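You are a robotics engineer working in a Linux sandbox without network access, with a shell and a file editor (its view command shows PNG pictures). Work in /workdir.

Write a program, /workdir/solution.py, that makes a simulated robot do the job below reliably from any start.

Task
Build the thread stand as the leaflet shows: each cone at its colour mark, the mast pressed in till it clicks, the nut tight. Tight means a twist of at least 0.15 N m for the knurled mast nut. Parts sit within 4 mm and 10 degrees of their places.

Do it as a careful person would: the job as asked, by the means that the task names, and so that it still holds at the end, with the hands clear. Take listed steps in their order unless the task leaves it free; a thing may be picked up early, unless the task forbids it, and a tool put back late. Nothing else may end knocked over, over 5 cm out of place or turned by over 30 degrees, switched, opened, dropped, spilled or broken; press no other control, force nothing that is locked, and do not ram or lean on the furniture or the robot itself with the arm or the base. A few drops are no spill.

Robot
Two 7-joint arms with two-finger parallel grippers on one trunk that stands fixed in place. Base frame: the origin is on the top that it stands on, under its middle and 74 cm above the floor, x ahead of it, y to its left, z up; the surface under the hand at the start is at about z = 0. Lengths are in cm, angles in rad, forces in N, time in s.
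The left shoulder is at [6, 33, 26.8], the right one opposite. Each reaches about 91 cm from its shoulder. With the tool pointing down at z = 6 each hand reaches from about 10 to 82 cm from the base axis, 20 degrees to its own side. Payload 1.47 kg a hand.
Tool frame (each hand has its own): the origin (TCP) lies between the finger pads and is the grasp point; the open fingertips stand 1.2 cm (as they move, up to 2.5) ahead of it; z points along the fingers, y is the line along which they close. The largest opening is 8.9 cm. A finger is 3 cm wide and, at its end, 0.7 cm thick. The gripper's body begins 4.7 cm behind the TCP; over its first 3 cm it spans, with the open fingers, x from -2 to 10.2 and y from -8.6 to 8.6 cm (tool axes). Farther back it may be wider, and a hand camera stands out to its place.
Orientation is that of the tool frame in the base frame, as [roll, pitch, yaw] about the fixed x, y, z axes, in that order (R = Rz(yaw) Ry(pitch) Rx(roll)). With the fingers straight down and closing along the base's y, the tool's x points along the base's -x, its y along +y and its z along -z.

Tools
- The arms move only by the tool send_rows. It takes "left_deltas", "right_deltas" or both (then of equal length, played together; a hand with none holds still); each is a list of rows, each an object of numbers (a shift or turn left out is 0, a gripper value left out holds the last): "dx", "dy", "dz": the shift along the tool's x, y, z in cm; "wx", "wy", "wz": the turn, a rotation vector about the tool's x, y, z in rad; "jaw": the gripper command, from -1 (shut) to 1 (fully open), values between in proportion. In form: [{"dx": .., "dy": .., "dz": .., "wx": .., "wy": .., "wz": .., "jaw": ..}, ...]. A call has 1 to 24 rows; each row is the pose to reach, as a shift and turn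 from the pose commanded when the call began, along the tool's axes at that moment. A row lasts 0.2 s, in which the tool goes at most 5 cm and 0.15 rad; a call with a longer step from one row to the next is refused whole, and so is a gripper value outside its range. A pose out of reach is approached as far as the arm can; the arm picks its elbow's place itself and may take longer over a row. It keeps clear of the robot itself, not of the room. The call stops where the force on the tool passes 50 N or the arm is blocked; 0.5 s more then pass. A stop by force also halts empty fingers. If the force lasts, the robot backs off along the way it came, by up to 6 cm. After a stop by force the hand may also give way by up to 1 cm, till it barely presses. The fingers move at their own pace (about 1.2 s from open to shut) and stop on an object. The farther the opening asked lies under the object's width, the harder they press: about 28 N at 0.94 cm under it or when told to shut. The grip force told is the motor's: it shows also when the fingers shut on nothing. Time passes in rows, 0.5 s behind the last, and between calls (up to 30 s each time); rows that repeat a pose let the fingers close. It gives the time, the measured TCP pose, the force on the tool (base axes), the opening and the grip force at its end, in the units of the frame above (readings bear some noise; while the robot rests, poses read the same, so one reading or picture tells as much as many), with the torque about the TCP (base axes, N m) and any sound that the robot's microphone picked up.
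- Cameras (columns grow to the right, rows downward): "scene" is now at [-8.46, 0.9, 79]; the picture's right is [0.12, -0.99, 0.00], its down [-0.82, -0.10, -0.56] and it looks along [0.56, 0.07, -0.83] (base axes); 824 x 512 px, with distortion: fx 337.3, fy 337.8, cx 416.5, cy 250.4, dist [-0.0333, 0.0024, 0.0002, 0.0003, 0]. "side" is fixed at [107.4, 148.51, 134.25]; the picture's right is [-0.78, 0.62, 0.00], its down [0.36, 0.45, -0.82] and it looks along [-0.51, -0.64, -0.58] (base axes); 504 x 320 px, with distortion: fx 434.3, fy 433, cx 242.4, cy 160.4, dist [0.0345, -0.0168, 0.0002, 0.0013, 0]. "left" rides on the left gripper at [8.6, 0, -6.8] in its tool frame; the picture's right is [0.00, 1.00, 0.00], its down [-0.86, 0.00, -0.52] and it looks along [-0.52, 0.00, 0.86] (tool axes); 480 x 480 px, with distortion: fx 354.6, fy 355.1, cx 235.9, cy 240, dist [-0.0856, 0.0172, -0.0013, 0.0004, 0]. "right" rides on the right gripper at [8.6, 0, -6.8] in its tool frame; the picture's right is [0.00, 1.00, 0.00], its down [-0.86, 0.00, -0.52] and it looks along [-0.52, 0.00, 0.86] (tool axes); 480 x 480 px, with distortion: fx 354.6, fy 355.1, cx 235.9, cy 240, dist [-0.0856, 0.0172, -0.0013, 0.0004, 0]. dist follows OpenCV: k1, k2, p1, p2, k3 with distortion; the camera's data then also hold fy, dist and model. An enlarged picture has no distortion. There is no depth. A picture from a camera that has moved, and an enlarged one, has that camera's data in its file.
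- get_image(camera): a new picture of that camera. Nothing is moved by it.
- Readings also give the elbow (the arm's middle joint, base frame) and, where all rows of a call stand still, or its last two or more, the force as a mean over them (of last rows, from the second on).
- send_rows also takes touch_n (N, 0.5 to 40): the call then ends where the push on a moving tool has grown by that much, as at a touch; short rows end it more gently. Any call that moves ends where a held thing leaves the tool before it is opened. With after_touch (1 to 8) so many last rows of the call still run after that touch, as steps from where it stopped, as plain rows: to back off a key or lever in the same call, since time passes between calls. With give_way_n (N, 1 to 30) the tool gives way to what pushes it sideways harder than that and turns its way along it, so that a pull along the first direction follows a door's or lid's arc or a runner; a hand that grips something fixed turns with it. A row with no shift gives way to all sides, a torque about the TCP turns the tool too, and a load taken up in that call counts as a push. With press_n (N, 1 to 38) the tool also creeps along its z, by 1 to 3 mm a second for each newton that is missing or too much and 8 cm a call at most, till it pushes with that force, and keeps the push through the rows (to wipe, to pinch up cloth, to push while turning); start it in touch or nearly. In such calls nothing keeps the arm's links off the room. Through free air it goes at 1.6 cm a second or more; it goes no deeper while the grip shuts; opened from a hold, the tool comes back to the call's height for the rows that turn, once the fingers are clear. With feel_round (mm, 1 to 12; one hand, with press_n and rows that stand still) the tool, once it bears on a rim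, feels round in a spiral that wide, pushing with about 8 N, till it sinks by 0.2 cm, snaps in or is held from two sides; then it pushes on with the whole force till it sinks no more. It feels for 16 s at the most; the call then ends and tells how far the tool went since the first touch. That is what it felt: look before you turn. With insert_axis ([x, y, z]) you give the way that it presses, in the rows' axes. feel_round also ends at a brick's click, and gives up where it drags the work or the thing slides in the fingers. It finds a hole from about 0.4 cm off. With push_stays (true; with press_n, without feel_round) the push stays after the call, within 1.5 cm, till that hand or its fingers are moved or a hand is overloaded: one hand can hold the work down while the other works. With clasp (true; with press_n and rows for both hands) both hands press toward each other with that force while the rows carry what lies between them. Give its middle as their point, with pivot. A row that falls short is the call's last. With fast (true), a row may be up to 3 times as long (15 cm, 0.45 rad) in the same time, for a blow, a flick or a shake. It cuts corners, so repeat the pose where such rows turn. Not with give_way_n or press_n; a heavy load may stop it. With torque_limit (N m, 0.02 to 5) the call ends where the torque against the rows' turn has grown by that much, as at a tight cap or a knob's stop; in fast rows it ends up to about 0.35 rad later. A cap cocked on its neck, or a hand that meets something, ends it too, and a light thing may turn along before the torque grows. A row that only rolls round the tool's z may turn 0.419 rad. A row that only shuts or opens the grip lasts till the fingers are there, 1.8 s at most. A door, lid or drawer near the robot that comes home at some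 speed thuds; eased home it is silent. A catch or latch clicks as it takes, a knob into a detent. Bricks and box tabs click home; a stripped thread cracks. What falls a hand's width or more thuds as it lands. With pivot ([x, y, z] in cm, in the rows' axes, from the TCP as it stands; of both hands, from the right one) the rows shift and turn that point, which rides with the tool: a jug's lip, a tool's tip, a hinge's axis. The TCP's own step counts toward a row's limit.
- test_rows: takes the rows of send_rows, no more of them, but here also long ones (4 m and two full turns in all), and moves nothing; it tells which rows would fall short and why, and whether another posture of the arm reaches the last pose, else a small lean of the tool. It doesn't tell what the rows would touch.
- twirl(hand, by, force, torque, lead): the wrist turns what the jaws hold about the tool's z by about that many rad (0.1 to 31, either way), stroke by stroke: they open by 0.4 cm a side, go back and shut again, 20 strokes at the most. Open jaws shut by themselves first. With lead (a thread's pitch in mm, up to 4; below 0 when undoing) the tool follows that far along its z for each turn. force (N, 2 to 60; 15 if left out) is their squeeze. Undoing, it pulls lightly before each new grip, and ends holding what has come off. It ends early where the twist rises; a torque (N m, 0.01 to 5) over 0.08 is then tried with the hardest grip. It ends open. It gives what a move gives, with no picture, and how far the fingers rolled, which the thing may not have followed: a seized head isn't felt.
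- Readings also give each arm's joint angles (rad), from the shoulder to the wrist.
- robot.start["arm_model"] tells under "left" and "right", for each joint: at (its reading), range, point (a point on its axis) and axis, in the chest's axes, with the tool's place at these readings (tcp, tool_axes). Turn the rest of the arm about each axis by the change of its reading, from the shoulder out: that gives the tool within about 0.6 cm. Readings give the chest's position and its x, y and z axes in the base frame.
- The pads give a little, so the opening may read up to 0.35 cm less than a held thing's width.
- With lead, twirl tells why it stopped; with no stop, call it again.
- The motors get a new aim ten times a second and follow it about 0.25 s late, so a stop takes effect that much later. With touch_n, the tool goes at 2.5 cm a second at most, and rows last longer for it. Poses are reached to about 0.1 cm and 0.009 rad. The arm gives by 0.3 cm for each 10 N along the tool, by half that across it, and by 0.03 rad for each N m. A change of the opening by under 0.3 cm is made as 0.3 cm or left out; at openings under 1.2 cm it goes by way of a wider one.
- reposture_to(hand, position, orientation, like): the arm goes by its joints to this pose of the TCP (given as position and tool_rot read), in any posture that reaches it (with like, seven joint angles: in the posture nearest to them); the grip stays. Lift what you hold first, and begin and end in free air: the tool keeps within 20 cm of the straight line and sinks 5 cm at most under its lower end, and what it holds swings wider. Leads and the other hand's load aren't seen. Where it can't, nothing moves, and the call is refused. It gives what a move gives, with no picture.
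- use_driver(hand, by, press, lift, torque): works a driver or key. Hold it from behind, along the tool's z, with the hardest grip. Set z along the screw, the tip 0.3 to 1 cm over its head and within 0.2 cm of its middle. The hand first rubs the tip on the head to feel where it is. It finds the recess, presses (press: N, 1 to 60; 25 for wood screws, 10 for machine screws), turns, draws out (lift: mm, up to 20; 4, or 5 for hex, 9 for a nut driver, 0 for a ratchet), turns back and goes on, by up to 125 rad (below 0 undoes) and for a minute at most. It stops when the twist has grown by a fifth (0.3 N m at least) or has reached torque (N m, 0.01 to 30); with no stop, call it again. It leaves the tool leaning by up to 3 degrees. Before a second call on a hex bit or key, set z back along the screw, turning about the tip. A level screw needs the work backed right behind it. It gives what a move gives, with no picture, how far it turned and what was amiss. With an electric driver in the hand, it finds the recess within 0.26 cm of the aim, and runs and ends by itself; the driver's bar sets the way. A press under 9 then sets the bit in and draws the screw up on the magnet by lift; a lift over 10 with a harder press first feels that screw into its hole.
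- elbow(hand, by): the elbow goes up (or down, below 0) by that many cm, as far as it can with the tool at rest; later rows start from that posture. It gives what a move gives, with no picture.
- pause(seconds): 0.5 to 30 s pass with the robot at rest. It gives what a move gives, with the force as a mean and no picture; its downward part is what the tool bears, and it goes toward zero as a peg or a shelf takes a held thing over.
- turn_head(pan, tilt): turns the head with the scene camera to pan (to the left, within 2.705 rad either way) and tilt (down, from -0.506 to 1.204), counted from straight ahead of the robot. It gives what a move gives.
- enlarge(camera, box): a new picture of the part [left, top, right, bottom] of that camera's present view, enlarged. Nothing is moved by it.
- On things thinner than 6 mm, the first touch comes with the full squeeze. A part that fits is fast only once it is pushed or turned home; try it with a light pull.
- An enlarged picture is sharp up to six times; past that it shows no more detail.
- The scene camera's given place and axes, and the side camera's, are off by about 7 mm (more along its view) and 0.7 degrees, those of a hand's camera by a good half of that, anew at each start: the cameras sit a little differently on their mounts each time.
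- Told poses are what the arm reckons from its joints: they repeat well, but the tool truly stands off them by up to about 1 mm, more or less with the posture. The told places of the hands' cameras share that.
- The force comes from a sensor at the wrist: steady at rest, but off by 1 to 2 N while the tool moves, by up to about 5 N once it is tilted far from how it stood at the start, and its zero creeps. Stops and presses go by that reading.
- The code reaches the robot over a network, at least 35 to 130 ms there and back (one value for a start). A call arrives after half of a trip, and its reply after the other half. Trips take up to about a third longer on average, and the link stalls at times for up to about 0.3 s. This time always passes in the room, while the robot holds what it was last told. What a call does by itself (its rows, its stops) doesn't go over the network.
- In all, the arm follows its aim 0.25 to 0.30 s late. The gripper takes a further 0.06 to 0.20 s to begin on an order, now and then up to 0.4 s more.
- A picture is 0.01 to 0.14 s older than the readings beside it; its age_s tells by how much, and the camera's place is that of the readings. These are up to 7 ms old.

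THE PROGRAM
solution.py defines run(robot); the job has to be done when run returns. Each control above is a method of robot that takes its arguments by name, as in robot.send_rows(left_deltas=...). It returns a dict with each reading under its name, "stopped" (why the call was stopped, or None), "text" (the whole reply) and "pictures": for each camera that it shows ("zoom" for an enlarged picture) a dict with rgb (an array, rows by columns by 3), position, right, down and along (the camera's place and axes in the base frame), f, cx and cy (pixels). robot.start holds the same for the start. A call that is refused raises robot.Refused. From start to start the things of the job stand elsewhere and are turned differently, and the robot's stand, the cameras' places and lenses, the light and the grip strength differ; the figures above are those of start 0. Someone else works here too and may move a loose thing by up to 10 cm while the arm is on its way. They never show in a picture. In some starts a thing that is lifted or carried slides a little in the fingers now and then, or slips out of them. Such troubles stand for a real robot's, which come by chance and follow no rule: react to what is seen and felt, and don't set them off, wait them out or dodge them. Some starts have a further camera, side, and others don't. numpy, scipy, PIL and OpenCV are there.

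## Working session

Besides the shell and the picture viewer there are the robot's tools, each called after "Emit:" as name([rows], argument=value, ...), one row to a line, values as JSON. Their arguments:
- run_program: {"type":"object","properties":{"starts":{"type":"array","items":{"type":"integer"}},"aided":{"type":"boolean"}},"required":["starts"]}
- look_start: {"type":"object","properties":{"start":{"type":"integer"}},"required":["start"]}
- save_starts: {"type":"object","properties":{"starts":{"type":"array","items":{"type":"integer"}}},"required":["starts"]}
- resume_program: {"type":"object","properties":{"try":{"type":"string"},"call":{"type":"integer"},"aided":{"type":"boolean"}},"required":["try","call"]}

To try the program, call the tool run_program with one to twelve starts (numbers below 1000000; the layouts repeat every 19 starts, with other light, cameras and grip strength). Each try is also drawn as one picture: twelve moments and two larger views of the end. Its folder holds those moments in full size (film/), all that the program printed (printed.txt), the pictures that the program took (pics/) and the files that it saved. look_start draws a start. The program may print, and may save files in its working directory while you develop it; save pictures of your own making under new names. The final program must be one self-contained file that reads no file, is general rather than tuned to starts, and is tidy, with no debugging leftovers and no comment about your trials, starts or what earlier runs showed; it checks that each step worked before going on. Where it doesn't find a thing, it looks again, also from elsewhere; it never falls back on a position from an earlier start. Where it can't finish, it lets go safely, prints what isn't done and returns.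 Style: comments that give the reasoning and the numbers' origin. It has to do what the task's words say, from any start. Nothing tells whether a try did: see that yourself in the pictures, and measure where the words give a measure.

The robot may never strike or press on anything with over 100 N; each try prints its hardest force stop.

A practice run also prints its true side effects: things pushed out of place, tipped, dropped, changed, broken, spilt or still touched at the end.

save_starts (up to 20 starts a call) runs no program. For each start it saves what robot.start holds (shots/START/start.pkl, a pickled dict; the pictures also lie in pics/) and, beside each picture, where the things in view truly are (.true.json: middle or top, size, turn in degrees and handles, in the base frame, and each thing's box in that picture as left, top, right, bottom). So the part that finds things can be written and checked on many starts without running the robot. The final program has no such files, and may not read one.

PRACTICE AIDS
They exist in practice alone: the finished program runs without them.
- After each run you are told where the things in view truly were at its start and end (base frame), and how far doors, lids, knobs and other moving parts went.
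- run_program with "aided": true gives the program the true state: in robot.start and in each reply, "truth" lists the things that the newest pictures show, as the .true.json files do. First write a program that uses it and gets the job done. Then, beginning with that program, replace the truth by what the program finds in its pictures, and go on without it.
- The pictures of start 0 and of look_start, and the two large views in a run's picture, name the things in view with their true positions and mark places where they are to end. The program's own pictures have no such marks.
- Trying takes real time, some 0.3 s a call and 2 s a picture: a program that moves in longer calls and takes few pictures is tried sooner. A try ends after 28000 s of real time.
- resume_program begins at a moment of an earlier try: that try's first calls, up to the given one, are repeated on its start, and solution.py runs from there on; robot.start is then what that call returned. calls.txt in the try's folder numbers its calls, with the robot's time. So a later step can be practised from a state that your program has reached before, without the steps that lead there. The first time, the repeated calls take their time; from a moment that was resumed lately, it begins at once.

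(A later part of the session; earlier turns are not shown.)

```bash
cd /workdir; cat src/e_hand.py src/d_arm.py
```

```text
# ---------------------------------------------------------------------------
# Moving an arm and taking pictures.
# ---------------------------------------------------------------------------

FREE_AIR = 2.0         # gap kept in moves by the joints, whose path is known only roughly
# The robot's own fixed parts: the two shoulders' pillars and the head's pole.
FIXTURES = [Thing("pillar", pose((6, y, 0)), Shape(tubes=[Tube(0, 27, 6.5, 6.5, 0)])) for y in (33, -33)] \
    + [Thing("pole", pose((-4, 0, 0)), Shape(tubes=[Tube(0, 90, 8, 8, 0)]))]
# No loose part is taller than a pin in its cup. Hands and loads travel above
# that height everywhere, since a thing may have been moved unseen.
CLUTTER = Thing("clutter", pose((50, 0, 0)), Shape(boxes=[Box((44, 140, 10.3), (0, 0, 5.15))]))
CRUISE = 10.3 + FREE_AIR + 0.2


class Trouble(Exception):
    """A step went otherwise than planned; the text tells how."""


class Hand:
    def __init__(self, rig, name):
        self.rig, self.name = rig, name
        self.model = ArmModel(rig.last, name)
        self.mount = np.zeros(6)
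        self.camera = inverse(self.tool) @ View(rig.last["pictures"][name], self.mount).told
        self.held = None                 # what the fingers hold, posed in the tool frame
        self.held_width = 0.0
        # The arm follows the commanded pose in steps of 1 mm and 0.009 rad. Moves
        # are reckoned from that pose, since the readings would add their rounding.
        self.aim = self.tool
        self.free_height = 0.0           # the tool's height before it went down among things

    @property
    def other(self):
        return next(hand for hand in self.rig.hands if hand is not self)

    def reading(self, what):
        return np.array(self.rig.last[f"{self.name}_{what}"], float)

    @property
    def tool(self):
        return pose(self.reading("position"), Rotation.from_euler("xyz", self.reading("tool_rot")).as_matrix())

    @property
    def joints(self):
        return self.reading("joint angles")

    @property
    def opening(self):
        return float(self.reading("gripper_width"))

    @property
    def load(self):
        """What the fingers hold, posed in the base frame."""
        return self.held.at(self.tool @ self.held.pose)

    def rough_balls(self):
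        return np.vstack([self.model.links(self.joints)[1][0], carried(self.tool, ROUGH_GRIPPER)])

    def end_balls(self):
        balls = gripper_balls(self.opening)
        if self.held is None:
            return balls
        points = apply(self.held.pose, self.held.shape.points)
        return np.vstack([balls, np.c_[points, np.full(len(points), 0.1)]])

    def clearance(self, joints, end_balls=None, other_arm=True):
        """For rows of joint angles, the gaps of the links' balls to the room
        and to the robot itself and, for a travel, those of gripper and load."""
        tools, links = self.model.links(joints)
        things = list(self.rig.things)
        if end_balls is not None:
            things += [CLUTTER] + ([self.other.load] if self.other.held else [])
        body = np.concatenate([links, carried(tools, ROUGH_GRIPPER)], 1)
        # The balls run from the shoulder (0 to 5) over the forearm (to 14) and
        # the wrist (from 17) to the gripper (the last eight).
        found = [gaps(links, things), gaps(body[:, 6:], FIXTURES, -np.inf),
                 gaps_between(body[:, 17:], body[:, :6]), gaps_between(body[:, -7:], body[:, 6:15])]
        if other_arm:
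            found.append(gaps_between(body, self.other.rough_balls()) - 2)
        if end_balls is not None:
            ends = carried(tools, end_balls)
            found += [gaps(ends, things + FIXTURES), gaps_between(ends[:, ::3], body[:, :13])]
        return np.concatenate(found, 1)

    def limit_shoulder(self):
        """The shoulder's housing bulges toward the leaflet and may not get past
        its corner, so the first joint's range is made to end there."""
        swing = np.zeros((80, 7))
        swing[:, 0] = np.linspace(self.joints[0], self.model.limits[0, 0], 80)
        blocked = gaps(self.model.links(swing)[1][:, :3], self.rig.things).min(1) < FREE_AIR
        if blocked.any():
            self.model.limits[0, 0] = swing[blocked.argmax(), 0] - 0.1

    def posture(self, tools):
        """The easiest way to hold the tool at these poses one after the other
        without a change of posture: its cost, and the joints for each pose."""
        families = []
        for tool in tools:
            found = self.model.postures(tool)
            found = found[self.model.strain(found) < 8]
            if not len(found):
                return np.inf, None
            families.append(found)
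        chains, cost = [families[0]], self.model.strain(families[0])
        for family in families[1:]:
            apart = np.linalg.norm(chains[0][:, None] - family, axis=2)
            chains.append(family[apart.argmin(1)])
            cost = np.maximum(cost, self.model.strain(chains[-1])) + 4 * np.maximum(apart.min(1) - 0.6, 0) ** 2
        cost = cost + 0.05 * np.linalg.norm(chains[-1] - self.joints, axis=1)
        order = np.argsort(cost)
        for some in (order[:1], order[1::4]):
            if len(some):
                picked = np.stack([chain[some] for chain in chains], 1)
                gap = self.clearance(picked.reshape(-1, 7), other_arm=False).reshape(len(some), -1).min(1)
                total = np.where(gap > FREE_AIR + 0.2, cost[some] + 0.3 * np.maximum(4 - gap, 0) ** 2, np.inf)
                if total.min() <= cost[some].min() + 0.1:
                    break
        return total.min(), picked[total.argmin()]

    def route(self, goal):
        """Postures that lead to the goal through free air. Where the straight
        way in the joints is blocked, the shortest chain over raised and
        scattered postures is sought, testing only the links that it needs."""
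        start, ends = self.joints, self.end_balls()
        # What is close at either end may stay nearly as close on the way.
        need = np.minimum(FREE_AIR, self.clearance([start, goal], ends).min(0) - 0.2)

        def passable(a, b):
            steps = int(abs(b - a).sum() / 0.03) + 3
            return (self.clearance(np.linspace(a, b, steps), ends) >= need).all()

        if passable(start, goal):
            return [goal]
        nodes = [start, goal]
        for q in (start, goal, (start + goal) / 2):
            for rise in (5, 11, 20):
                found = self.model.postures(shifted(self.model.links(q)[0][0], rise * UP))
                if len(found):
                    nodes.append(found[np.linalg.norm(found - q, axis=1).argmin()])
        dice = np.random.default_rng(0)
        for spread in (0.3, 0.6, 1.0):
            scattered = start + dice.random((150, 1)) * (goal - start) + dice.normal(0, spread, (150, 7))
            scattered = scattered[self.model.strain(scattered) < 8]
            nodes += list(scattered[self.clearance(scattered, ends).min(1) > FREE_AIR][:25])
            lengths = np.linalg.norm(np.array(nodes)[:, None] - nodes, axis=2) + 0.2
            tested = set()
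            for _ in range(150):
                before = dijkstra(lengths, indices=0, return_predecessors=True)[1]
                if before[1] < 0:
                    break
                chain = [1]
                while chain[0] != 0:
                    chain.insert(0, before[chain[0]])
                for a, b in zip(chain, chain[1:]):
                    if (a, b) not in tested and not passable(nodes[a], nodes[b]):
                        lengths[a, b] = lengths[b, a] = 0
                        break
                    tested.add((a, b))
                else:
                    return [nodes[i] for i in chain[1:]]
        raise Trouble(f"the {self.name} arm has no free way")

    def travel(self, goal):
        """Go through free air to a posture. The robot keeps the tool within
        20 cm of the straight line and 5 cm under its lower end, so each leg is
        cut till it stays well inside that and is followed as it was planned."""
        legs = self.route(goal)
        for _ in range(60):
            if not legs:
                self.free_height = self.aim[2, 3]
                return
            places = self.model.links(np.linspace(self.joints, legs[0], 15))[0][:, :3, 3]
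            stray = np.linalg.norm(places - np.linspace(places[0], places[-1], 15), axis=1).max()
            if stray > 12 or places[:, 2].min() < places[[0, -1], 2].min() - 3:
                legs.insert(0, (self.joints + legs[0]) / 2)
                continue
            q = legs.pop(0)
            tool = self.model.links(q)[0][0]
            reply = self.rig.call("reposture_to", hand=self.name, position=tool[:3, 3].tolist(), like=q.tolist(),
                                  orientation=Rotation.from_matrix(tool[:3, :3]).as_euler("xyz").tolist())
            self.arrived(tool)
            if reply["stopped"]:
                self.free_height = self.aim[2, 3] + 3
                raise Trouble(f"the {self.name} arm was stopped on its way: {reply['stopped']}")
        raise Trouble(f"the {self.name} arm doesn't follow its way")

    def arrived(self, aim):
        """Take note of a move. A stop or a press leaves the commanded pose
        unknown; it is then taken from the readings. Fingers that have lost
        their load go on to 1 cm under its width."""
        off = untwist(inverse(aim) @ self.tool)
        self.aim = aim if np.linalg.norm(off[:3]) < 0.17 and np.linalg.norm(off[3:]) < 0.013 else self.tool
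        if self.aim is not aim: note("   aim reset", 10 * off[:3], 1000 * off[3:])  #DEV
        if self.held is not None and self.opening < self.held_width - 0.55:
            lost, self.held = self.load, None
            self.rig.traces.append(lost.middle)
            raise Trouble(f"the {lost.name} slipped out of the {self.name} hand")

    def send(self, steps, opening=None, **options):
        """One call of send_rows; steps are shifts and turns in the tool frame."""
        rows = [dict(zip(("dx", "dy", "dz", "wx", "wy", "wz"), map(float, step))) for step in steps]
        if opening is not None:
            rows[0]["jaw"] = float(np.clip(2 * opening / FULL_OPENING - 1, -1, 1))
        reply, way = self.rig.call("send_rows", **{f"{self.name}_deltas": rows}, **options), np.array(steps[-1])
        if reply["stopped"]:
            way *= np.clip(undo(self.aim, self.tool[:3, 3]) @ way[:3] / (way[:3] @ way[:3] + 1e-9), 0, 1)
        self.arrived(self.aim @ twist(way))
        return reply

    def move(self, goal, pace=2.5, **touch):
        """Go straight to a tool pose, by pace cm a row. With touch_n the move
        may end at a touch, and tells whether it did."""
        way = untwist(inverse(self.aim) @ goal)
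        if not np.linalg.norm(way[:3]) < 30:
            raise Trouble("a straight move that long was not planned")
        for count in range(int(max(np.linalg.norm(way[:3]) / pace, np.linalg.norm(way[3:]) / 0.1)) + 1, 0, -24):
            way = untwist(inverse(self.aim) @ goal)
            stopped = self.send([way * (i + 1) / count for i in range(min(count, 24))], **touch)["stopped"]
            if stopped and not touch:
                raise Trouble(f"the {self.name} hand was stopped: {stopped}")
            if stopped:
                return True
        return False

    def approach(self, goal, pace=0.5):
        """Go among things, where nothing should be met. The force reading errs
        by up to 2 N in a move, so 5 N is a sure touch."""
        if self.move(goal, pace, touch_n=5):
            raise Trouble(f"the {self.name} hand met something")

    def rise(self, by, pace, **touch):
        """Go straight up, or down where by is below 0."""
        return self.move(shifted(self.aim, by * UP), pace, **touch)

    def withdraw(self):
        """Back up into free air, slowly while still close to things."""
        for most, pace in ((2, 0.5), (25, 1.5)):
            if self.free_height > self.aim[2, 3] + 0.3:
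                self.rise(min(self.free_height - self.aim[2, 3], most), pace)

    def set_opening(self, opening):
        self.send([np.zeros(6)], opening)

    def look(self, points=None):
        """A picture of this hand's camera, enlarged round the points if given."""
        return self.rig.look(self.name, self.mount, points)

    def view_from(self, target, distance, earlier=()):
        """Bring the camera to where it sees the target from that distance: an
        easy posture, with a line of sight and a roll unlike the earlier views'."""
        options = []
        for heading, lean in itertools.product(np.arange(12) * TAU / 12, (0.0, 0.3, 0.55, 0.85)):
            turn = spin(2, heading) @ spin(1, -lean) @ DOWN @ spin(2, np.pi / 2)
            tool = pose(target - distance * turn[:, 2], turn) @ inverse(self.camera)
            if gaps(carried(tool, self.end_balls()), self.rig.things + [CLUTTER]).min() < FREE_AIR + 0.2:
                continue
            cost, chain = self.posture([tool])
            for view in earlier:
                cost += 3 * np.exp(-(angle_between(turn[:, 2], view.eye[:3, 2]) / 0.45) ** 2)
                cost += 2 * np.exp(-(angle_between(turn[:, 0], view.eye[:3, 0]) / 0.9) ** 2)
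            if np.isfinite(cost) and self.clearance(chain).min() > FREE_AIR:
                options.append((cost + 2 * (lean - 0.4) ** 2, chain[0]))
        for _, joints in sorted(options, key=lambda option: option[0])[:4]:
            try:
                return self.travel(joints)
            except Trouble as trouble:
                print(trouble)
        raise Trouble(f"the {self.name} camera can't be brought to look there")

    def park(self):
        """Out to its own side, clear of the other arm and the scene camera's view."""
        place = np.array([26, 60 * np.sign(self.model.shoulder[1]), 36])
        if np.linalg.norm(self.tool[:3, 3] - place) > 1:
            plans = [self.posture([pose(place, spin(2, a) @ DOWN)]) for a in np.arange(8) * TAU / 8]
            self.travel(min(plans, key=lambda plan: plan[0])[1][0])


class Rig:
    """The robot, its newest readings, and the things known to be around it."""

    def __init__(self, robot):
        self.robot, self.last = robot, robot.start
        self.hands = [Hand(self, name) for name in ("left", "right")]
        self.scene_mount = np.zeros(6)
        self.things = []
        self.traces = []         # where things were last known that have gone since
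        self.sounds = ""
        self.at_rest = True

    def replace(self, old, new):
        self.things[self.things.index(old)] = new
        return new

    def forget(self, thing):
        self.things.remove(thing)
        self.traces.append(thing.middle)

    @contextmanager
    def supposing(self, old, new):
        """For planning: the things as they would be with one of them moved."""
        self.replace(old, new)
        try:
            yield
        finally:
            self.replace(new, old)

    def call(self, name, **arguments):
        try:
            reply = getattr(self.robot, name)(**arguments)
        except self.robot.Refused as refusal:
            raise Trouble(f"{name} was refused: {refusal}") from None
        self.sounds += str(reply.get("heard") or "")
        if "time_s" in reply:
            self.last, self.at_rest = reply, name == "pause"
        return reply

    def view(self, camera, picture, mount):
        """A picture with whatever of the robot may hide things in it."""
        view, balls = View(picture, mount, [t for t in self.things if t.kind == "leaflet"]), []
        for hand in self.hands:
            gripper = gripper_balls(hand.opening) + [0, 0, 0, 0.12]
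            if hand.name == camera:
                balls.append(carried(hand.tool, gripper[gripper[:, 2] > -5]))
                # The hand is steered by the tool's readings, so its camera is placed by them too.
                view.told[:3, 3] = hand.tool[:3, 3] - view.told[:3, :3] @ inverse(hand.camera)[:3, 3]
            else:
                balls += [carried(hand.tool, gripper), hand.model.links(hand.joints)[1][0]]
        view.balls = np.vstack(balls)
        return view

    def look(self, camera, mount, points=None):
        if not self.at_rest:
            # The arm still creeps by half a millimetre just after a move.
            self.call("pause", seconds=0.6)
        if points is not None:
            whole = self.unenlarged(camera, mount)
            pixels, size = whole.project(points), np.array(whole.rgb.shape[1::-1])
            low, high = np.clip(pixels.min(0), 0, size), np.clip(pixels.max(0), 0, size)
            # Enlarging shows more detail up to six times, and keeps the picture's shape.
            half = size * max(((high - low) / size).max(), 1 / 6) / 2
            if half[0] < 0.45 * size[0]:
                middle = np.clip((low + high) / 2, half, size - half)
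                box = np.r_[middle - half, middle + half].round().astype(int).tolist()
                return self.view(camera, self.call("enlarge", camera=camera, box=box)["pictures"]["zoom"], mount)
        return self.view(camera, self.call("get_image", camera=camera)["pictures"][camera], mount)

    def unenlarged(self, camera, mount):
        """The camera as it stands now, for aiming an enlargement."""
        view = View(self.robot.start["pictures"][camera], mount)
        for hand in self.hands:
            if hand.name == camera:
                view.told = hand.tool @ hand.camera
        return view


# ---------------------------------------------------------------------------
# The arm and the gripper as the planner sees them.
# ---------------------------------------------------------------------------

# The links of robot.start["arm_model"] with all joints at zero, where the axes
# are z, y, z, y, z, y, z: shoulder to elbow, elbow to wrist, wrist to TCP.
UPPER_ARM = np.array([5.25, 0.0, 29.3])
FOREARM = np.array([-7.75, 0.0, 34.25])
HAND = np.array([-7.6, 0.0, 24.68])
STRETCHED = np.arctan2(UPPER_ARM[0], UPPER_ARM[2]) - np.arctan2(FOREARM[0], FOREARM[2])
FULL_OPENING = 8.88
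DOWN = np.diag([-1.0, 1.0, -1.0])

# Balls (x, y, z, radius) that cover the right arm's links in the scene camera's
# pictures, by the number of joints that turn them, from the shoulder, elbow or
# wrist. The left arm is its mirror image.
LINK_BALLS = {
    2: [(0, 0, 0, 5.5), (0, 7.5, 0, 5), (0, 8, 6, 4.5), (0, 7.5, 12, 5), (0, 0, 12, 5), (0, 0, 18, 4.5)],
    3: [(1, 0, 23, 5), (5.25, 0, 29.3, 5.5)],
    4: [(0, -7, 0, 5), (-7.75, -6, 1, 5), (-7.75, 0, 3, 5), (-7.75, 0, 9, 4.7), (-7.75, 0, 15, 4.7)],
    5: [(0, 0, -14, 4.5), (0, -3, -10, 4), (0, -6.5, -6, 3.7), (0, -6.5, 0, 4)],
    6: [(0, 0, 0, 4.5), (-4, 0, 0, 4.5), (-7.6, 0, -0.5, 4.2), (-7.6, 0, 3.5, 4.2),
        (-4, 0, 3, 4), (-7.6, 0, 7.5, 4.2)],
}
# The open gripper with its camera in a few balls, for keeping it off the robot.
ROUGH_GRIPPER = np.array([(0, 0, -16, 4.9), (0, 0, -9.5, 5.6), (0, 5, -5, 3.8), (0, -5, -5, 3.8), (0, 3.3, 0, 3.3),
                          (0, -3.3, 0, 3.3), (9.3, 0, -8.2, 2.3), (6, 0, -10.5, 2)])


def carried(tools, balls):
    """Balls given in the tool frame, at one tool pose or at an array of them."""
    places = balls[:, :3] @ np.swapaxes(tools[..., :3, :3], -1, -2) + tools[..., None, :3, 3]
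    return np.concatenate([places, np.broadcast_to(balls[:, 3:], places.shape[:-1] + (1,))], -1)


def specks(thing):
    """A thing's surface as balls of no size."""
    return np.c_[apply(thing.pose, thing.shape.points), np.zeros(len(thing.shape.points))]


def gaps(balls, things, floor=0.0):
    """For each ball, its gap to the table and the things; exact up to 4 cm."""
    gap = balls[..., 2] - balls[..., 3] - floor
    flat = balls.reshape(-1, 4)
    low, high = (flat[:, :3] - flat[:, 3:]).min(0), (flat[:, :3] + flat[:, 3:]).max(0)
    for thing in things:
        hull = apply(thing.pose, thing.shape.hull)
        lower, upper = hull.min(0) - 4, hull.max(0) + 4
        if (lower < high).all() and (upper > low).all():
            near = ((balls[..., :3] + balls[..., 3:] > lower) & (balls[..., :3] - balls[..., 3:] < upper)).all(-1)
            gap[near] = np.minimum(gap[near], thing.distance(balls[near][:, :3]) - balls[near][:, 3])
    return gap


def gaps_between(a, b):
    """For each of the balls a, its gap to the nearest of the balls b."""
    spans = np.linalg.norm(a[..., :, None, :3] - b[..., None, :, :3], axis=-1)
    return (spans - a[..., :, None, 3] - b[..., None, :, 3]).min(-1)


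def finger_reach(opening):
    """How far the fingertips stand ahead of the TCP. Each finger swings on a
    5.5 cm link, which gives the stated 1.2 cm when open and 2.5 cm at most."""
    sideways = 3.55 - (FULL_OPENING - opening) / 2
    return np.sqrt(5.5 ** 2 - sideways ** 2) - 3.0


def gripper_balls(opening):
    """Balls (x, y, z, radius) in the tool frame that fill the gripper, as
    measured in pictures of one hand from the other."""
    half, tip = opening / 2, finger_reach(opening)
    side = [(x, half + 0.35, tip - back, 0.36)
            for x in np.linspace(-1.25, 1.25, 6) for back in np.linspace(0.35, 3.85, 8)]
    side += [(x, half + 0.9, tip - back, 0.5)
             for x in (-0.35, 0.35) for back in np.linspace(1.3, 3.7, 4)]
    side += [(x, half + 1.1, tip - 4.6, 0.8) for x in (-0.8, 0, 0.8)]
    for share in np.linspace(0.2, 1, 5):
        side.append((0, half + 1.2 + 2.4 * share, tip - 4.4 - 3.2 * share, 0.95))
        side += [(x, (half + 1.1) * (1 - share) + 2 * share, (tip - 4.6) * (1 - share) - 7.5 * share, 0.8)
                 for x in (-0.8, 0.8)]
    side += [(x, y, -5.6, 1.0) for x in (-1.3, 0, 1.3) for y in (0.5, 1.7, 2.9, 4.1)]
    side += [(0, y, z, r) for z, r in ((-7.5, 2.7), (-10, 3.2), (-12.5, 3.6)) for y in (0.9, 5.3 - r)]
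    middle = [(0, 0, -16, 4.9), (9.3, 0, -8.2, 2.1), (7.2, 0, -9.7, 1.0), (5.3, 0, -11, 1.0)]
    side = np.array(side)
    return np.vstack([side, side * [1, -1, 1, 1], middle])


class ArmModel:
    """Kinematics of one arm. Joint angles are as the robot reads them."""

    def __init__(self, start, name):
        model = start["arm_model"][name]
        self.shoulder = np.add(model["point"][0], start["chest position"])
        self.limits = np.array(model["range"])
        # The left arm counts its joints about z the other way round.
        self.signs = np.where(np.arange(7) % 2, 1.0, np.sign(model["axis"][0][2]))

    def strain(self, joints):
        """How ill a posture suits fine work: joints near their ends, the arm
        nearly straight, the wrist straight or folded, the elbow swung out."""
        q = np.atleast_2d(joints)
        spare = np.minimum(q - self.limits[:, 0], self.limits[:, 1] - q)
        cost = 25 * (np.maximum(0.45 - spare, 0) ** 2).sum(1) + 8 * np.maximum(1.05 - q[:, 3], 0) ** 2
        cost += 8 * np.maximum(0.45 - abs(q[:, 5]), 0) ** 2 + 3 * np.maximum(abs(q[:, 5] - 0.7) - 1.5, 0) ** 2
        cost += 0.15 * q[:, 2] ** 2 + 0.05 * q[:, 4] ** 2 + 0.3 * np.maximum(abs(q[:, 0]) - 1.3, 0) ** 2
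        return np.where((spare.min(1) > 0.1) & (q[:, 3] > STRETCHED + 0.2), cost, np.inf)

    def links(self, joints):
        """For rows of joint angles: the tool poses and the links' balls."""
        q = np.atleast_2d(joints) * self.signs
        turn, origin, balls = np.eye(3), np.tile(self.shoulder, (len(q), 1)), []
        for i in range(7):
            if i == 3:
                origin = origin + turn @ UPPER_ARM
            elif i == 4:
                origin = origin + turn @ FOREARM
            elif i == 6:
                origin = origin + turn @ HAND
            turn = turn @ spin(1 if i % 2 else 2, q[:, i])
            for x, y, z, radius in LINK_BALLS.get(i + 1, ()):
                balls.append(np.c_[origin + turn @ np.array([x, y * self.signs[0], z]), np.full(len(q), radius)])
        tools = np.tile(np.eye(4), (len(q), 1, 1))
        tools[:, :3, :3], tools[:, :3, 3] = turn @ spin(2, np.pi), origin
        return tools, np.stack(balls, 1)

    def postures(self, tool):
        """All postures that reach a tool pose, one family for each angle of the
        last joint. That angle fixes the wrist, its distance from the shoulder
        fixes the elbow's bend, and the elbow has to swing round to where the
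        fifth axis is square to the sixth."""
        q7 = np.linspace(*self.limits[6], 141)
        R6 = tool[:3, :3] @ spin(2, np.pi - q7)
        wrist = tool[:3, 3] - R6 @ HAND - self.shoulder
        a, b = np.linalg.norm(UPPER_ARM), np.linalg.norm(FOREARM)
        bend = ((wrist ** 2).sum(1) - a * a - b * b) / (2 * a * b)
        q4 = STRETCHED + np.arccos(np.clip(bend, -1, 1))
        span = UPPER_ARM + spin(1, q4) @ FOREARM
        slope = np.arctan2(span[:, 0], span[:, 2])
        along, sixth = unit(wrist), R6[:, :, 1]
        shared = (along * sixth).sum(1)
        across = sixth - shared[:, None] * along
        swing = -shared / np.tan(q4 - slope) / (np.linalg.norm(across, axis=1) + 1e-9)
        ok = np.tile((abs(bend) < 1) & (abs(swing) < 1), 2)
        swing = np.clip(swing, -1, 1)[:, None]
        across = unit(across)
        aside = np.sqrt(1 - swing ** 2) * np.cross(along, across)
        out = np.vstack([swing * across + aside, swing * across - aside])[ok]
        along, slope, q4, q7, R6 = (np.concatenate([v, v])[ok] for v in (along, slope, q4, q7, R6))
        R3 = np.stack([out, np.cross(along, out), along], -1) @ spin(1, -slope)
        rest = (R3 @ spin(1, q4)).transpose(0, 2, 1) @ R6
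        q5, q6 = np.arctan2(-rest[:, 0, 1], rest[:, 1, 1]), np.arctan2(-rest[:, 2, 0], rest[:, 2, 2])
        q6 = np.where(q6 < -np.pi / 2 - 0.5, q6 + TAU, q6)
        found = [np.c_[np.arctan2(s * R3[:, 1, 2], s * R3[:, 0, 2]), s * np.arccos(np.clip(R3[:, 2, 2], -1, 1)),
                       np.arctan2(s * R3[:, 2, 1], -s * R3[:, 2, 0]), q4, q5, q6, q7] for s in (1, -1)]
        q = np.vstack(found) * self.signs
        return q[((q > self.limits[:, 0]) & (q < self.limits[:, 1])).all(1)]
```

```bash
cd /workdir; cat src/i_job.py
```

```text
# ---------------------------------------------------------------------------
# The job.
# ---------------------------------------------------------------------------

# A step brings a part's foot to (x, ROW_Y, seat) in the base's frame. On its
# way down the foot meets the hole or the pin at the height entry, and can't
# catch any more below rim. on is the number of the stand's piece that takes it.
Step = namedtuple("Step", "kind x seat entry rim on")
PIN_FOOT = MAST_FOOT = 0.8           # the depth of the holes, as felt
PIN_TOP, MAST_TOP = PIN_FOOT + 9, MAST_FOOT + 18.75
GUIDE_FOOT, NUT_FOOT = MAST_FOOT + 16.5, MAST_FOOT + 17.5
THREAD = 0.6           # the nut rests this far above its tight place: six turns of an M6 thread
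PITCH_MM = 1.0
TWIST = 0.2            # N m; a third over what counts as tight
TOLERANCE = 0.4        # the task's
# Where the load's foot is held for gauging: (above the entry, aside). A saucer
# and the guide would hide what they go on, and a pin or the mast is measured
# again right over its hole.
GAUGING = {"pin": ((10, 0), (1.2, 0)), "mast": ((9, 0), (1.2, 0)), "saucer": ((4.5, 0),), "guide": ((2.5, 2.5),)}
TRIES = 6              # for any one step


def leaflet_steps(marks):
    steps = [Step("pin", x, PIN_FOOT, BASE_TOP, BASE_TOP, 0) for x in STATIONS]
    for kinds, seat in ((["saucer"] * 4, BASE_TOP), (["holder"] * 4, BASE_TOP + 0.27), (marks, BASE_TOP + 0.27)):
        steps += [Step(kind, x, seat, PIN_TOP, PIN_TOP, 1 + i) for i, (kind, x) in enumerate(zip(kinds, STATIONS))]
    mast = len(steps) + 1
    return steps + [Step("mast", 0, MAST_FOOT, SOCKET_TOP, SOCKET_TOP, 0),
                    Step("guide", 0, GUIDE_FOOT, MAST_TOP, NUT_FOOT, mast),
                    Step("nut", 0, NUT_FOOT + THREAD, MAST_TOP, MAST_TOP, mast)]


def grip(hand, grasp, stop):
    """Come down on a part and shut the fingers on it. Gives the stop as it was
    made, or None if the part isn't there."""
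    rig, part = hand.rig, stop.part
    flat = [thing for thing in rig.things if thing.kind in BEARERS]
    solid = [thing for thing in rig.things if thing.kind not in BEARERS and thing is not part]
    # The jaws open wider where there is room for it.
    openings = [grasp.width + play for play in (2.0, 1.4) if room(stop.tool, grasp.width + play, solid) > 0.6
                and room(stop.tool, grasp.width + play, flat, 0, [0]) > 0.12] + [grasp.width + LEAST_PLAY]
    hand.other.park()
    hand.set_opening(openings[0])
    hand.travel(stop.joints)
    seen = spot(hand, part)
    if seen is None:
        return None
    part.pose = seen
    stop = best_stop(hand, part, grasp, steady=True)
    if stop is None:
        raise Trouble(f"the fingers have no room round the {part.name}")
    hand.move(stop.hover)
    hand.approach(stop.tool)
    # 1 cm under the part's width the fingers press with their whole force.
    hand.set_opening(max(grasp.width - 1.0, 0))
    note("grip", hand.opening, "for", grasp.width, "off", 10 * (hand.tool[:3, 3] - stop.tool[:3, 3]))  #DEV
    if abs(hand.opening - grasp.width) > 0.4:
        hand.set_opening(openings[0])
        return None
    return stop


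def release(hand):
    """Open the fingers, not by much since they may be among things, and go up."""
    hand.held = None
    hand.set_opening(hand.opening + LEAST_PLAY + 0.2)
    hand.withdraw()


def carry_over(hand, seats):
    """Bring the load over the best of these seats; None if its grasp suits none."""
    stop = best_seat(hand, seats, Grasp(0, inverse(hand.held.pose), hand.held_width))
    if stop is not None:
        hand.other.park()
        hand.travel(stop.joints)
    return stop


def set_down(hand, rests):
    """Lay the load on the table in the first of these ways that its grasp suits."""
    for seats in rests:
        if stop := carry_over(hand, seats):
            if not hand.move(shifted(stop.tool, 0.6 * UP), 0.4, touch_n=4):
                hand.move(shifted(stop.tool, -0.2 * UP), 0.08, touch_n=2.5)
            hand.rig.things.append(seats[0][1])
            return release(hand)
    raise Trouble(f"there is no place to set the {hand.held.name} down")


def put_aside(hand):
    """Set the load down anywhere; a pin or mast held from above has to stand."""
    load, things = hand.load, hand.rig.things
    upright = [rest for spot in free_spots(load, things) for rest in resting_seats(load, spot, True)]
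    set_down(hand, resting_places(load, things) + upright)


def aim_load(hand, place):
    """The tool pose that brings the load to a pose, or to the nearest like one."""
    load = hand.load
    if load.shape.boxes:
        turn = max((place @ alike(load))[:, :3, :3], key=lambda turn: turn[:, 0] @ load.pose[:3, 0])
    else:
        turn = least_turn(load.axis, place[:3, 2]) @ load.pose[:3, :3]
    return pose(place[:3, 3], turn) @ inverse(hand.held.pose)


def lower(hand, entry, step, end):
    """Lower the load, which hangs just over the entry, till its foot is at the
    height end: slowly past the rim and at the seat, faster in between. Where
    it is held up on the way, the hand feels round for the hole."""
    def foot():
        return hand.load.pose[2, 3] - entry[2] + step.entry

    for height, pace, force in ((step.rim - 0.65, 0.1, 3), (end + 0.6, 0.3, 5), (end - 0.3, 0.08, 3)):
        if foot() > height + 0.1 and hand.rise(height - foot(), pace, touch_n=force):
            break
    note("   lowered to %.2f for %.2f" % (foot(), end), hand.reading("wrist_force"))  #DEV
    if foot() > min(end + 0.5, step.rim - 0.3):
        hand.send([np.zeros(6)] * 4, press_n=6, feel_round=4, insert_axis=(-hand.tool[2, :3]).tolist())
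        note("   felt to %.2f" % foot(), hand.reading("wrist_force"))  #DEV
    if foot() > step.rim - 0.3:
        raise Trouble(f"the {hand.held.name} doesn't find its way in")


class Job:
    def __init__(self, robot):
        self.rig = Rig(robot)
        self.steps = leaflet_steps(CONE_COLOURS)       # till the marks are read
        self.stand = []          # the base, then the parts fitted so far
        self.clicked = self.tight = False
        self.setbacks = 0        # of the load that is held now

    @property
    def step(self):
        return self.steps[min(len(self.stand), len(self.steps)) - 1]

    def placed(self, step):
        return Thing(step.kind, self.stand[0].pose @ pose((step.x, ROW_Y, step.seat)))

    def move_stand(self, place):
        move = shifted(place, -place[2, 3] * UP) @ inverse(self.stand[0].pose)
        for thing in self.stand:
            thing.pose = move @ thing.pose

    def seats(self):
        """The next part's place. The palm may meet the pin's top before a saucer
        or holder is down, so these may be let go to slide the last bit."""
        seat = self.placed(self.step)
        short = ((0.15, 0.4), (0.3, 0.8), (0.6, 1.3)) * (seat.kind in ("saucer", "holder"))
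        return [(0, seat)] + [(cost, seat.at(shifted(seat.pose, by * UP))) for cost, by in short]

    def look_about(self):
        base, marks = survey(self.rig)
        self.stand, self.steps = [base], leaflet_steps(marks)

    def fetch(self):
        """Take up the next part, in a grasp that suits its seat."""
        rig, seats = self.rig, self.seats()
        for _ in range(4):
            loose = [thing for thing in rig.things if thing.kind in PARTS and thing not in self.stand]
            parts = [thing for thing in loose if thing.kind == self.step.kind]
            if not parts:
                raise Trouble(f"no loose {seats[0][1].name} is known")
            plan = plan_next(rig, parts, seats, loose)
            hand, part = plan.hand, plan.pick.part
            note("plan", part.kind, part.middle, hand.name, "cost %.1f" % plan.cost, "direct" if plan.seats is seats else "detour", untwist(plan.grasp.tool))  #DEV
            stop = grip(hand, plan.grasp, plan.pick)
            if stop is None:
                rig.forget(part)
                raise Trouble(f"the {part.name} is no longer where it was")
            # The fingers centre the part between them.
            hand.held = part.at(shifted(inverse(plan.grasp.tool), undo(hand.tool, stop.tool[:3, 3]) * [1, 0, 1]))
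            hand.held_width, self.setbacks = hand.opening, 0
            rig.things.remove(part)
            hand.withdraw()
            if plan.seats is seats:
                return hand
            set_down(hand, [plan.seats] + resting_places(hand.load, rig.things))
        raise Trouble(f"the {seats[0][1].name} can't be got hold of as it has to be")

    def fit_part(self):
        """Fetch the next part, measure it against its place, put it on, and
        see that it has stayed there."""
        step, rig = self.step, self.rig
        hand = next((hand for hand in rig.hands if hand.held), None) or self.fetch()
        stop = carry_over(hand, self.seats()) if hand.held.kind == step.kind and self.setbacks < 3 else None
        if stop is None:
            put_aside(hand)
            raise Trouble("the part had to be set down for a new grasp")
        base = self.stand[0]
        for above, aside in GAUGING.get(step.kind, ((2.7, 0),)):
            entry = apply(base.pose, (step.x, ROW_Y, step.entry))
            hand.approach(aim_load(hand, pose(entry + above * UP + aside * hand.tool[:3, 1], base.pose[:3, :3])), 1.0)
            place, entry = gauge(hand, base, self.stand[step.on], entry)
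            self.move_stand(place)
        if aside:
            hand.approach(aim_load(hand, pose(entry + 2 * UP, base.pose[:3, :3])))
        hand.approach(aim_load(hand, pose(entry + 0.35 * UP, base.pose[:3, :3])), 0.3)
        # The arm lands on whole millimetres, so only whole ones can be made good.
        miss = (entry - hand.load.pose[:3, 3]) * [1, 1, 0]
        if abs(miss).max() > 0.06:
            hand.move(shifted(hand.aim, miss.round(1)))
        note("   miss mm", 10 * miss[:2], 10 * (entry - hand.load.pose[:3, 3])[:2])  #DEV
        rig.sounds = ""
        lower(hand, entry, step, stop.part.pose[2, 3])
        release(hand)
        seat = self.placed(step)
        rig.traces.append(seat.middle)
        view = glance(hand, seat)
        if view is None or not self.admit([view]):
            raise Trouble(f"the {seat.name} isn't seen at its place")

    def admit(self, views):
        """Count the next part as fitted if the pictures show it at its place.
        One that hangs above it is a loose part, to be put on anew."""
        rig, part = self.rig, self.placed(self.step)
        above = height_above(part, views, rig.things)
        if above is None:
            return False
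        rig.traces = []
        rig.things.append(part)
        # A nut may be anywhere on its thread.
        if -TOLERANCE - THREAD * (part.kind == "nut") < above < TOLERANCE:
            self.stand.append(part)
            return True
        part.pose = shifted(part.pose, above * UP)
        return False

    def grip_from_above(self, height, widths):
        """Grip the newest part of the stand with an upright hand, its TCP at
        that height of the part. widths are the part's, along its y and its x."""
        rig, part = self.rig, self.stand[-1]
        loose = rig.replace(part, part.at(part.pose))
        try:
            options = [(stop, hand, grasp) for hand in rig.hands for quarter, width in enumerate(widths)
                       for grasp in [Grasp(0, pose(height * UP, spin(2, quarter * np.pi / 2) @ DOWN), width)]
                       if (stop := best_stop(hand, loose, grasp))]
            if not options:
                raise Trouble(f"no hand gets at the {part.name} from above")
            stop, hand, grasp = min(options, key=lambda option: option[0].cost)
            stop = grip(hand, grasp, stop)
        finally:
            rig.replace(loose, part)
        if stop is None:
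            rig.forget(self.stand.pop())
            raise Trouble(f"the {part.name} is no longer where it was put")
        return hand

    def press_mast(self):
        """Press the mast home. It would slide through the fingers, so they hold
        it where the palm comes to bear on its stud."""
        rig, hand = self.rig, self.grip_from_above(14.3, (1.0, 1.8))
        rig.call("pause", seconds=0.6)
        idle, pushed = hand.reading("wrist_force"), np.zeros(6)
        for _ in range(45):
            force = hand.reading("wrist_force") - idle
            # A catch takes 35 N at most, and the robot stops at 50.
            if force[2] > 42 or "snap" in rig.sounds or "click" in rig.sounds:
                break
            # A step adds 1.5 N. The arm bends aside as it pushes, which would
            # drag the base, so the hand yields to that: 0.015 cm is one newton.
            step = np.r_[np.r_[0.012 * force[:2], -0.12] @ hand.aim[:3, :3], 0, 0, 0]
            pushed += step
            if hand.send([step])["stopped"]:
                break
        hand.send([-0.85 * pushed * (i + 1) / 10 for i in range(10)])
        # Where no click was heard, a light pull tells whether the catch has taken.
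        self.clicked = "snap" in rig.sounds or "click" in rig.sounds or hand.rise(1.5, 0.06, touch_n=8)
        note("pressed", force, repr(rig.sounds), self.clicked)  #DEV
        release(hand)
        if not self.clicked:
            raise Trouble("the mast didn't click")

    def tighten_nut(self):
        """Start the nut on its thread under a light push, run it down, and turn
        it till the wrist feels the twist."""
        rig, nut = self.rig, self.stand[-1]
        hand = self.grip_from_above(2.7, (2.56,))
        ahead = rig.last[f"{hand.name} joints allow a turn about the tool's z of"][0]
        # Turning it back first does no harm, and gives the wrist room.
        for turn in (min(ahead - 3.0, 0), 2.8):
            if turn:
                hand.send([np.r_[0, 0, 0, 0, 0, turn * (i + 1) / 14] for i in range(14)], press_n=4, torque_limit=TWIST)
        rolled, stiff = 0.0, False
        for _ in range(6):
            reply = rig.call("twirl", hand=hand.name, by=12.0, force=15, torque=TWIST, lead=PITCH_MM)
            rolled, stiff = rolled + reply["fingers rolled"], "rose to the torque" in reply["text"]
            if stiff or reply["stopped"]:
                break
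        hand.aim = hand.tool
        hand.withdraw()
        home = nut.at(self.stand[0].pose @ pose((0, ROW_Y, NUT_FOOT)))
        points = corners(home.middle, 3)
        views = [hand.look(points), rig.look("scene", rig.scene_mount, points)]
        above = height_above(home, views, [thing for thing in rig.things if thing is not nut])
        note("nut rolled", rolled, stiff, above)  #DEV
        self.tight = stiff and above is not None and above < THREAD / 2
        if not self.tight:
            raise Trouble("the nut isn't down and tight yet")

    def recover(self):
        """After a trouble: get the hands clear, and see how things lie now."""
        rig = self.rig
        for hand in rig.hands:
            hand.withdraw()
        if not self.stand:
            return
        self.setbacks += 1
        wide = overview(rig)
        self.move_stand(follow_stand(self.stand, wide))
        # A part that slipped out over its place may have dropped right into it.
        seat = self.placed(self.step)
        if seat.kind in missing(rig) and any(np.linalg.norm((trace - seat.middle)[:2]) < 4 for trace in rig.traces):
            self.admit(look_around(rig, seat.middle))
        restock(rig, self.stand, wide, self.step.kind)

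    def next_action(self):
        if not self.stand:
            return self.look_about
        if self.stand[-1].kind == "mast" and not self.clicked:
            return self.press_mast
        if len(self.stand) <= len(self.steps):
            return self.fit_part
        return None if self.tight else self.tighten_nut

    def build(self):
        """Work through the leaflet, with a few tries for each of its steps."""
        tries, troubled = Counter(), False
        while (action := self.next_action()) and tries[action, len(self.stand)] < TRIES:
            tries[action, len(self.stand)] += 1
            try:
                if troubled:
                    self.recover()
                    troubled = False
                    if (action, len(self.stand)) not in tries or action != self.next_action():
                        continue
                checkpoint(self, f"{len(self.stand)}{action.__name__[0]}{tries[action, len(self.stand)]}")  #DEV
                action()
            except Trouble as trouble:
                print(f"Trouble: {trouble}.")
                note("!! TROUBLE", trouble)  #DEV
                troubled = True

    def finish(self):
        """Let go of what is still held, clear the hands away, and tell the outcome."""
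        for hand in self.rig.hands:
            for action in (hand.withdraw, lambda: hand.held and put_aside(hand), hand.park):
                try:
                    action()
                except Trouble as trouble:
                    print(f"Trouble: {trouble}.")
        left = [Thing(step.kind, pose()).name for step in self.steps[max(len(self.stand) - 1, 0):]]
        left += ["the mast's click"] * (not self.clicked) + ["tightening the nut"] * (not self.tight)
        print("Not done: " + ", ".join(left) + "." if left else "The thread stand is built.")


def run(robot):
    job = Job(robot)
    job.build()
    job.finish()
```

```bash
cd /workdir; cat src/g_plan.py
```

```text
# ---------------------------------------------------------------------------
# Choosing grasps. A hand always comes straight down to a grasp or a seat and
# leaves straight up, so a lying part is stood up by a grasp that leans.
# ---------------------------------------------------------------------------

Grasp = namedtuple("Grasp", "cost tool width")            # tool is posed in the part's frame
Stop = namedtuple("Stop", "cost part tool hover joints")       # joints hold the tool at hover
Plan = namedtuple("Plan", "cost hand grasp pick seats")

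# For each part: the stretch of its z that the pads may hold, and the heights
# on it that they aim at.
HOLDS = {
    "pin": ((0, 9), (7.3, 4.5)),
    "saucer": ((0, 1.2), (0.75,)),
    "holder": ((0, 3.4), (1.7, 2.5)),
    **{colour: ((0.72, 7.5), (5.2, 3.8)) for colour in CONE_COLOURS},
    "mast": ((0, 16.5), (14.5, 12.5, 8.5)),
    "guide": ((0, 1.0), (0.35,)),
    "nut": ((0.8, 2.0), (1.2, 1.45, 1.0)),
}
# Points of a pad (across it, back from the tip) that may meet such a height.
# Those near a corner let a leaning finger hold what lies close to the table.
PAD_POINTS = ((0, 1.4), (0, 0.85), (0, 0.55), (0, 0.33), (0.7, 0.6), (-0.7, 0.6), (-1.05, 0.7),
              (0.8, 0.36), (-0.8, 0.36))
LEAST_PLAY = 0.8       # the open jaws exceed a part's width by this much at least
EASY = 3.0             # about the cost of a carry with room all round and the hand leaning by 45 degrees


@lru_cache(maxsize=None)
def grasps(kind):
    """Grasps that close square to the part's z, at every lean about the line
    along which they close. A short part that lies in a corner can also be taken
    by its two ends, to be laid down elsewhere."""
    shape, ((low, high), heights), found = SHAPES[kind], HOLDS[kind], []
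    levels, across = np.arange(low + 0.025, high, 0.05), np.arange(0, 3, 0.02)
    for facing in spin(2, [0, np.pi / 2] if kind == "mast" else [0]):
        solid = shape.distance(levels[:, None, None] * UP + across[:, None] * facing[:, 1]) <= 0.005
        widths = 2 * (solid * across).max(1)
        for lean, height, (x, back) in itertools.product(np.arange(-11, 13) * np.pi / 12, heights, PAD_POINTS):
            turn = facing @ spin(1, lean) @ DOWN
            # How deep inside the 3 by 4 cm pad each level of the part lies.
            on_pad = (levels - height)[:, None] * turn[2] + [x, 0, -back]
            inside = np.minimum(np.minimum(1.55 - abs(on_pad[:, 0]), -0.1 - on_pad[:, 2]), 4.1 + on_pad[:, 2])
            width = widths[inside > 0].max()
            tool = pose(height * UP - turn @ [x, 0, finger_reach(width) - back], turn)
            hold = min(0.05 * np.clip(inside, 0, 0.6).sum(), 1.2)
            if gaps(carried(tool, gripper_balls(width + LEAST_PLAY)), [Thing(kind, pose())], -np.inf).min() > 0.25:
                found.append(Grasp(0.5 / (hold + 0.05) + 0.1 * heights.index(height), tool, width))
    if kind in ("holder", "nut"):
        length, turn = np.ptp(shape.hull[:, 2]), spin(0, np.pi / 2)
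        for x, back in itertools.product((0, 0.6, -0.6, 1.1, -1.1), (0.7, 0.35, 0.05, -0.2)):
            tool = pose(shape.middle - turn @ [x, 0, finger_reach(length) - back], turn)
            found.append(Grasp(1.5 + 0.3 * abs(x) - back, tool, length))
    return found


def alike(thing):
    """Turns about its z that leave a part looking the same. For a round part
    that lies, one of them puts its y level."""
    if thing.shape.boxes:
        return np.array([pose(turn=spin(2, angle)) for angle in (0, np.pi)])
    level = np.arctan2(thing.pose[2, 1], thing.pose[2, 0]) if abs(thing.axis[2]) < 0.999 else 0.0
    return np.array([pose(turn=spin(2, level + angle)) for angle in np.arange(24) * TAU / 24])


def lean_cost(tools):
    """An upright hand is the most exact and sees best; a level one costs 2."""
    lean = np.arccos(np.clip(-tools[..., 2, 2], -1, 1))
    return np.where(lean < 1.6, 0.8 * lean ** 2, np.inf)


def room(tools, opening, things, floor=-np.inf, rises=(0, 0.7, 1.5, 3, 4.5, 6, 8)):
    """For each tool pose, the gripper's least gap on its way straight up."""
    balls = carried(tools, gripper_balls(opening))
    return np.min([gaps(balls + [0, 0, rise, 0], things, floor).min(-1) for rise in rises], 0)


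def best_stop(hand, part, grasp, limit=np.inf, steady=False):
    """Of all alike ways to hold a part with this grasp where it is, the one
    with the most room and the easiest posture, or if steady, with little turn
    from how the hand stands; None if it costs over the limit."""
    flat = [thing for thing in hand.rig.things if thing.kind in BEARERS]
    solid = [thing for thing in hand.rig.things if thing.kind not in BEARERS and thing is not part]
    tools, wide = part.pose @ alike(part) @ grasp.tool, grasp.width + LEAST_PLAY
    cost = lean_cost(tools)
    if steady:
        cost = cost + Rotation.from_matrix(hand.tool[:3, :3].T @ tools[:, :3, :3]).magnitude()
    else:
        # With the hand's camera on the far side, the fingers leave the scene
        # camera a free view, and the two see the part from opposite sides.
        cost = cost + 0.25 * (1 - tools[:, :3, 0] @ unit(part.middle * [1, 1, 0]))
    # Heights are known best, so the fingers may come closest to what bears the
    # part. They reach farthest when shut.
    for least, ample, way in ((0.12, 0.25, (grasp.width, flat, 0, [0])), (0.12, 0.25, (wide, flat, 0, [0])),
                              (0.15, 0.9, (wide, solid))):
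        tools, cost = tools[cost < limit], cost[cost < limit]
        if not len(tools):
            return None
        gap = room(tools, *way)
        cost = cost + np.where(gap < least, np.inf, np.clip((ample - gap) / (ample - least), 0, 1) ** 2)

    best = None
    for i in np.argsort(cost):
        if cost[i] >= limit:
            break
        # Up there the load clears the clutter, and the empty fingers the part.
        fingers, heights = (carried(tools[i], gripper_balls(wide)) @ [0, 0, 1, -1]).min(), specks(part)[:, 2]
        lift = max(CRUISE - min(fingers, heights.min()), heights.max() + FREE_AIR + 0.2 - fingers, 5.0)
        hover = shifted(tools[i], lift * UP)
        strain, chain = hand.posture([tools[i], between(tools[i], hover, 0.5), hover])
        if cost[i] + 0.4 * strain < limit:
            best = Stop(cost[i] + 0.4 * strain, part, tools[i], hover, chain[-1])
            limit = best.cost - 0.05
    return best


def best_seat(hand, seats, grasp, limit=np.inf):
    """The best stop for letting go at any of the seats (extra cost, part)."""
    best = None
    for extra, seat in seats:
        stop = best_stop(hand, seat, grasp, limit - extra)
        if stop is not None:
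            best = stop._replace(cost=stop.cost + extra)
            limit = best.cost
    return best


def plan_carry(hands, part, seats, picks):
    """The cheapest way to take a part and set it at one of the seats without a
    new grasp, or None. picks keeps what was worked out for taking this part."""
    options = []
    for number, grasp in enumerate(grasps(part.kind)):
        leans = [lean_cost(thing.pose @ alike(thing) @ grasp.tool).min() for thing in (part, seats[0][1])]
        options.append((grasp.cost + sum(leans), number, grasp))
    best, limit = None, 8.0
    for bound, number, grasp in sorted(options):
        # Postures always cost something, and a slightly better plan isn't worth the search.
        if bound + 0.4 > limit:
            break
        for hand in hands:
            if (hand, number) not in picks:
                picks[hand, number] = best_stop(hand, part, grasp)
            pick = picks[hand, number]
            seat = pick and best_seat(hand, seats, grasp, limit - grasp.cost - pick.cost)
            if seat:
                limit = grasp.cost + pick.cost + seat.cost
                best = Plan(limit, hand, grasp, pick, seats)
    return best


def free_spots(part, things):
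    """Level places with room all round, in easy reach of both arms first."""
    others = [thing for thing in things if thing is not part]
    places = table_grid(1.5)
    places = places[(places[:, 0] > 33) & (places[:, 0] < 63) & (abs(places[:, 1]) < 55)]
    heights = ground_height(places[:, None] + (part.shape.radius + 1.5) * AROUND, others)
    places[:, 2] = heights.max(1)
    places = places[(np.ptp(heights, axis=1) < 0.1) & (places[:, 2] < BOARD_TOP + 0.1)]
    space = np.min([thing.distance(places + 1.5 * UP) for thing in others if thing.kind != "board"], 0)
    merit = np.minimum(space, 9) - 0.07 * abs(places[:, 1]) - 0.15 * abs(places[:, 0] - 47)
    merit[space < part.shape.radius + 1.5] = -np.inf
    spots = []
    while len(spots) < 4 and np.isfinite(merit).any():
        spots.append(places[merit.argmax()])
        merit[np.linalg.norm(places - spots[-1], axis=1) < 9] = -np.inf
    return spots


def resting_seats(part, spot, standing):
    """The part standing at a spot, or lying there in several headings. Each way
    is a list of seats: a leaning finger may reach the table just before it."""
    taper = next(((t.r0 - t.r1) / (t.z1 - t.z0) for t in part.shape.tubes[:1]), 0.0)
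    turns = [np.eye(3)] if standing else spin(2, np.arange(8) * TAU / 8) @ spin(0, np.pi / 2 + taper)
    if part.kind == "guide":
        turns = spin(2, np.arange(4) * np.pi / 4)
    ways = []
    for turn in turns:
        place = pose(spot - turn @ part.shape.middle, turn)
        place = shifted(place, (spot[2] - apply(place, part.shape.hull)[:, 2].min()) * UP)
        ways.append([(0.0, part.at(place)), (0.8, part.at(shifted(place, 0.35 * UP)))])
    return ways


def resting_places(part, things):
    """Seats on the table: standing if the part stands firmly, else lying."""
    ways = [True] * (part.kind not in ("pin", "mast")) + [False] * (part.kind not in ("saucer", "guide"))
    return [rest for spot in free_spots(part, things) for standing in ways for rest in resting_seats(part, spot, standing)]


def plan_detour(rig, part, seats):
    """A carry to a free spot, from where another grasp reaches the seats."""
    picks = {}
    for rest in resting_places(part, rig.things):
        if plan := plan_carry(rig.hands, part, rest, picks):
            with rig.supposing(part, rest[0][1]):
                if plan_carry(rig.hands, rest[0][1], seats, {}):
                    return plan
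    return None


def plan_next(rig, parts, seats, loose):
    """The next carry that brings one of the parts toward the seats. Where no
    single grasp will do, the part is first set down at a free spot. Where none
    can be got at, a loose neighbour is moved out of the way."""
    plans = []
    for part in parts:
        plans += filter(None, [plan_carry(rig.hands, part, seats, {})])
        if plans and plans[-1].cost < EASY:
            break
    if plans:
        return min(plans, key=lambda plan: plan.cost)
    for part in parts:
        if plan := plan_detour(rig, part, seats):
            return plan
    spans = [(min(part.distance(specks(thing)[:, :3]).min() for part in parts), thing) for thing in loose if thing not in parts]
    for span, thing in sorted(spans, key=lambda pair: pair[0]):
        picks = {}
        for rest in resting_places(thing, rig.things) if span < 5 else ():
            if plan := plan_carry(rig.hands, thing, rest, picks):
                return plan
    raise Trouble(f"no grasp brings the {parts[0].name} to its place")
```

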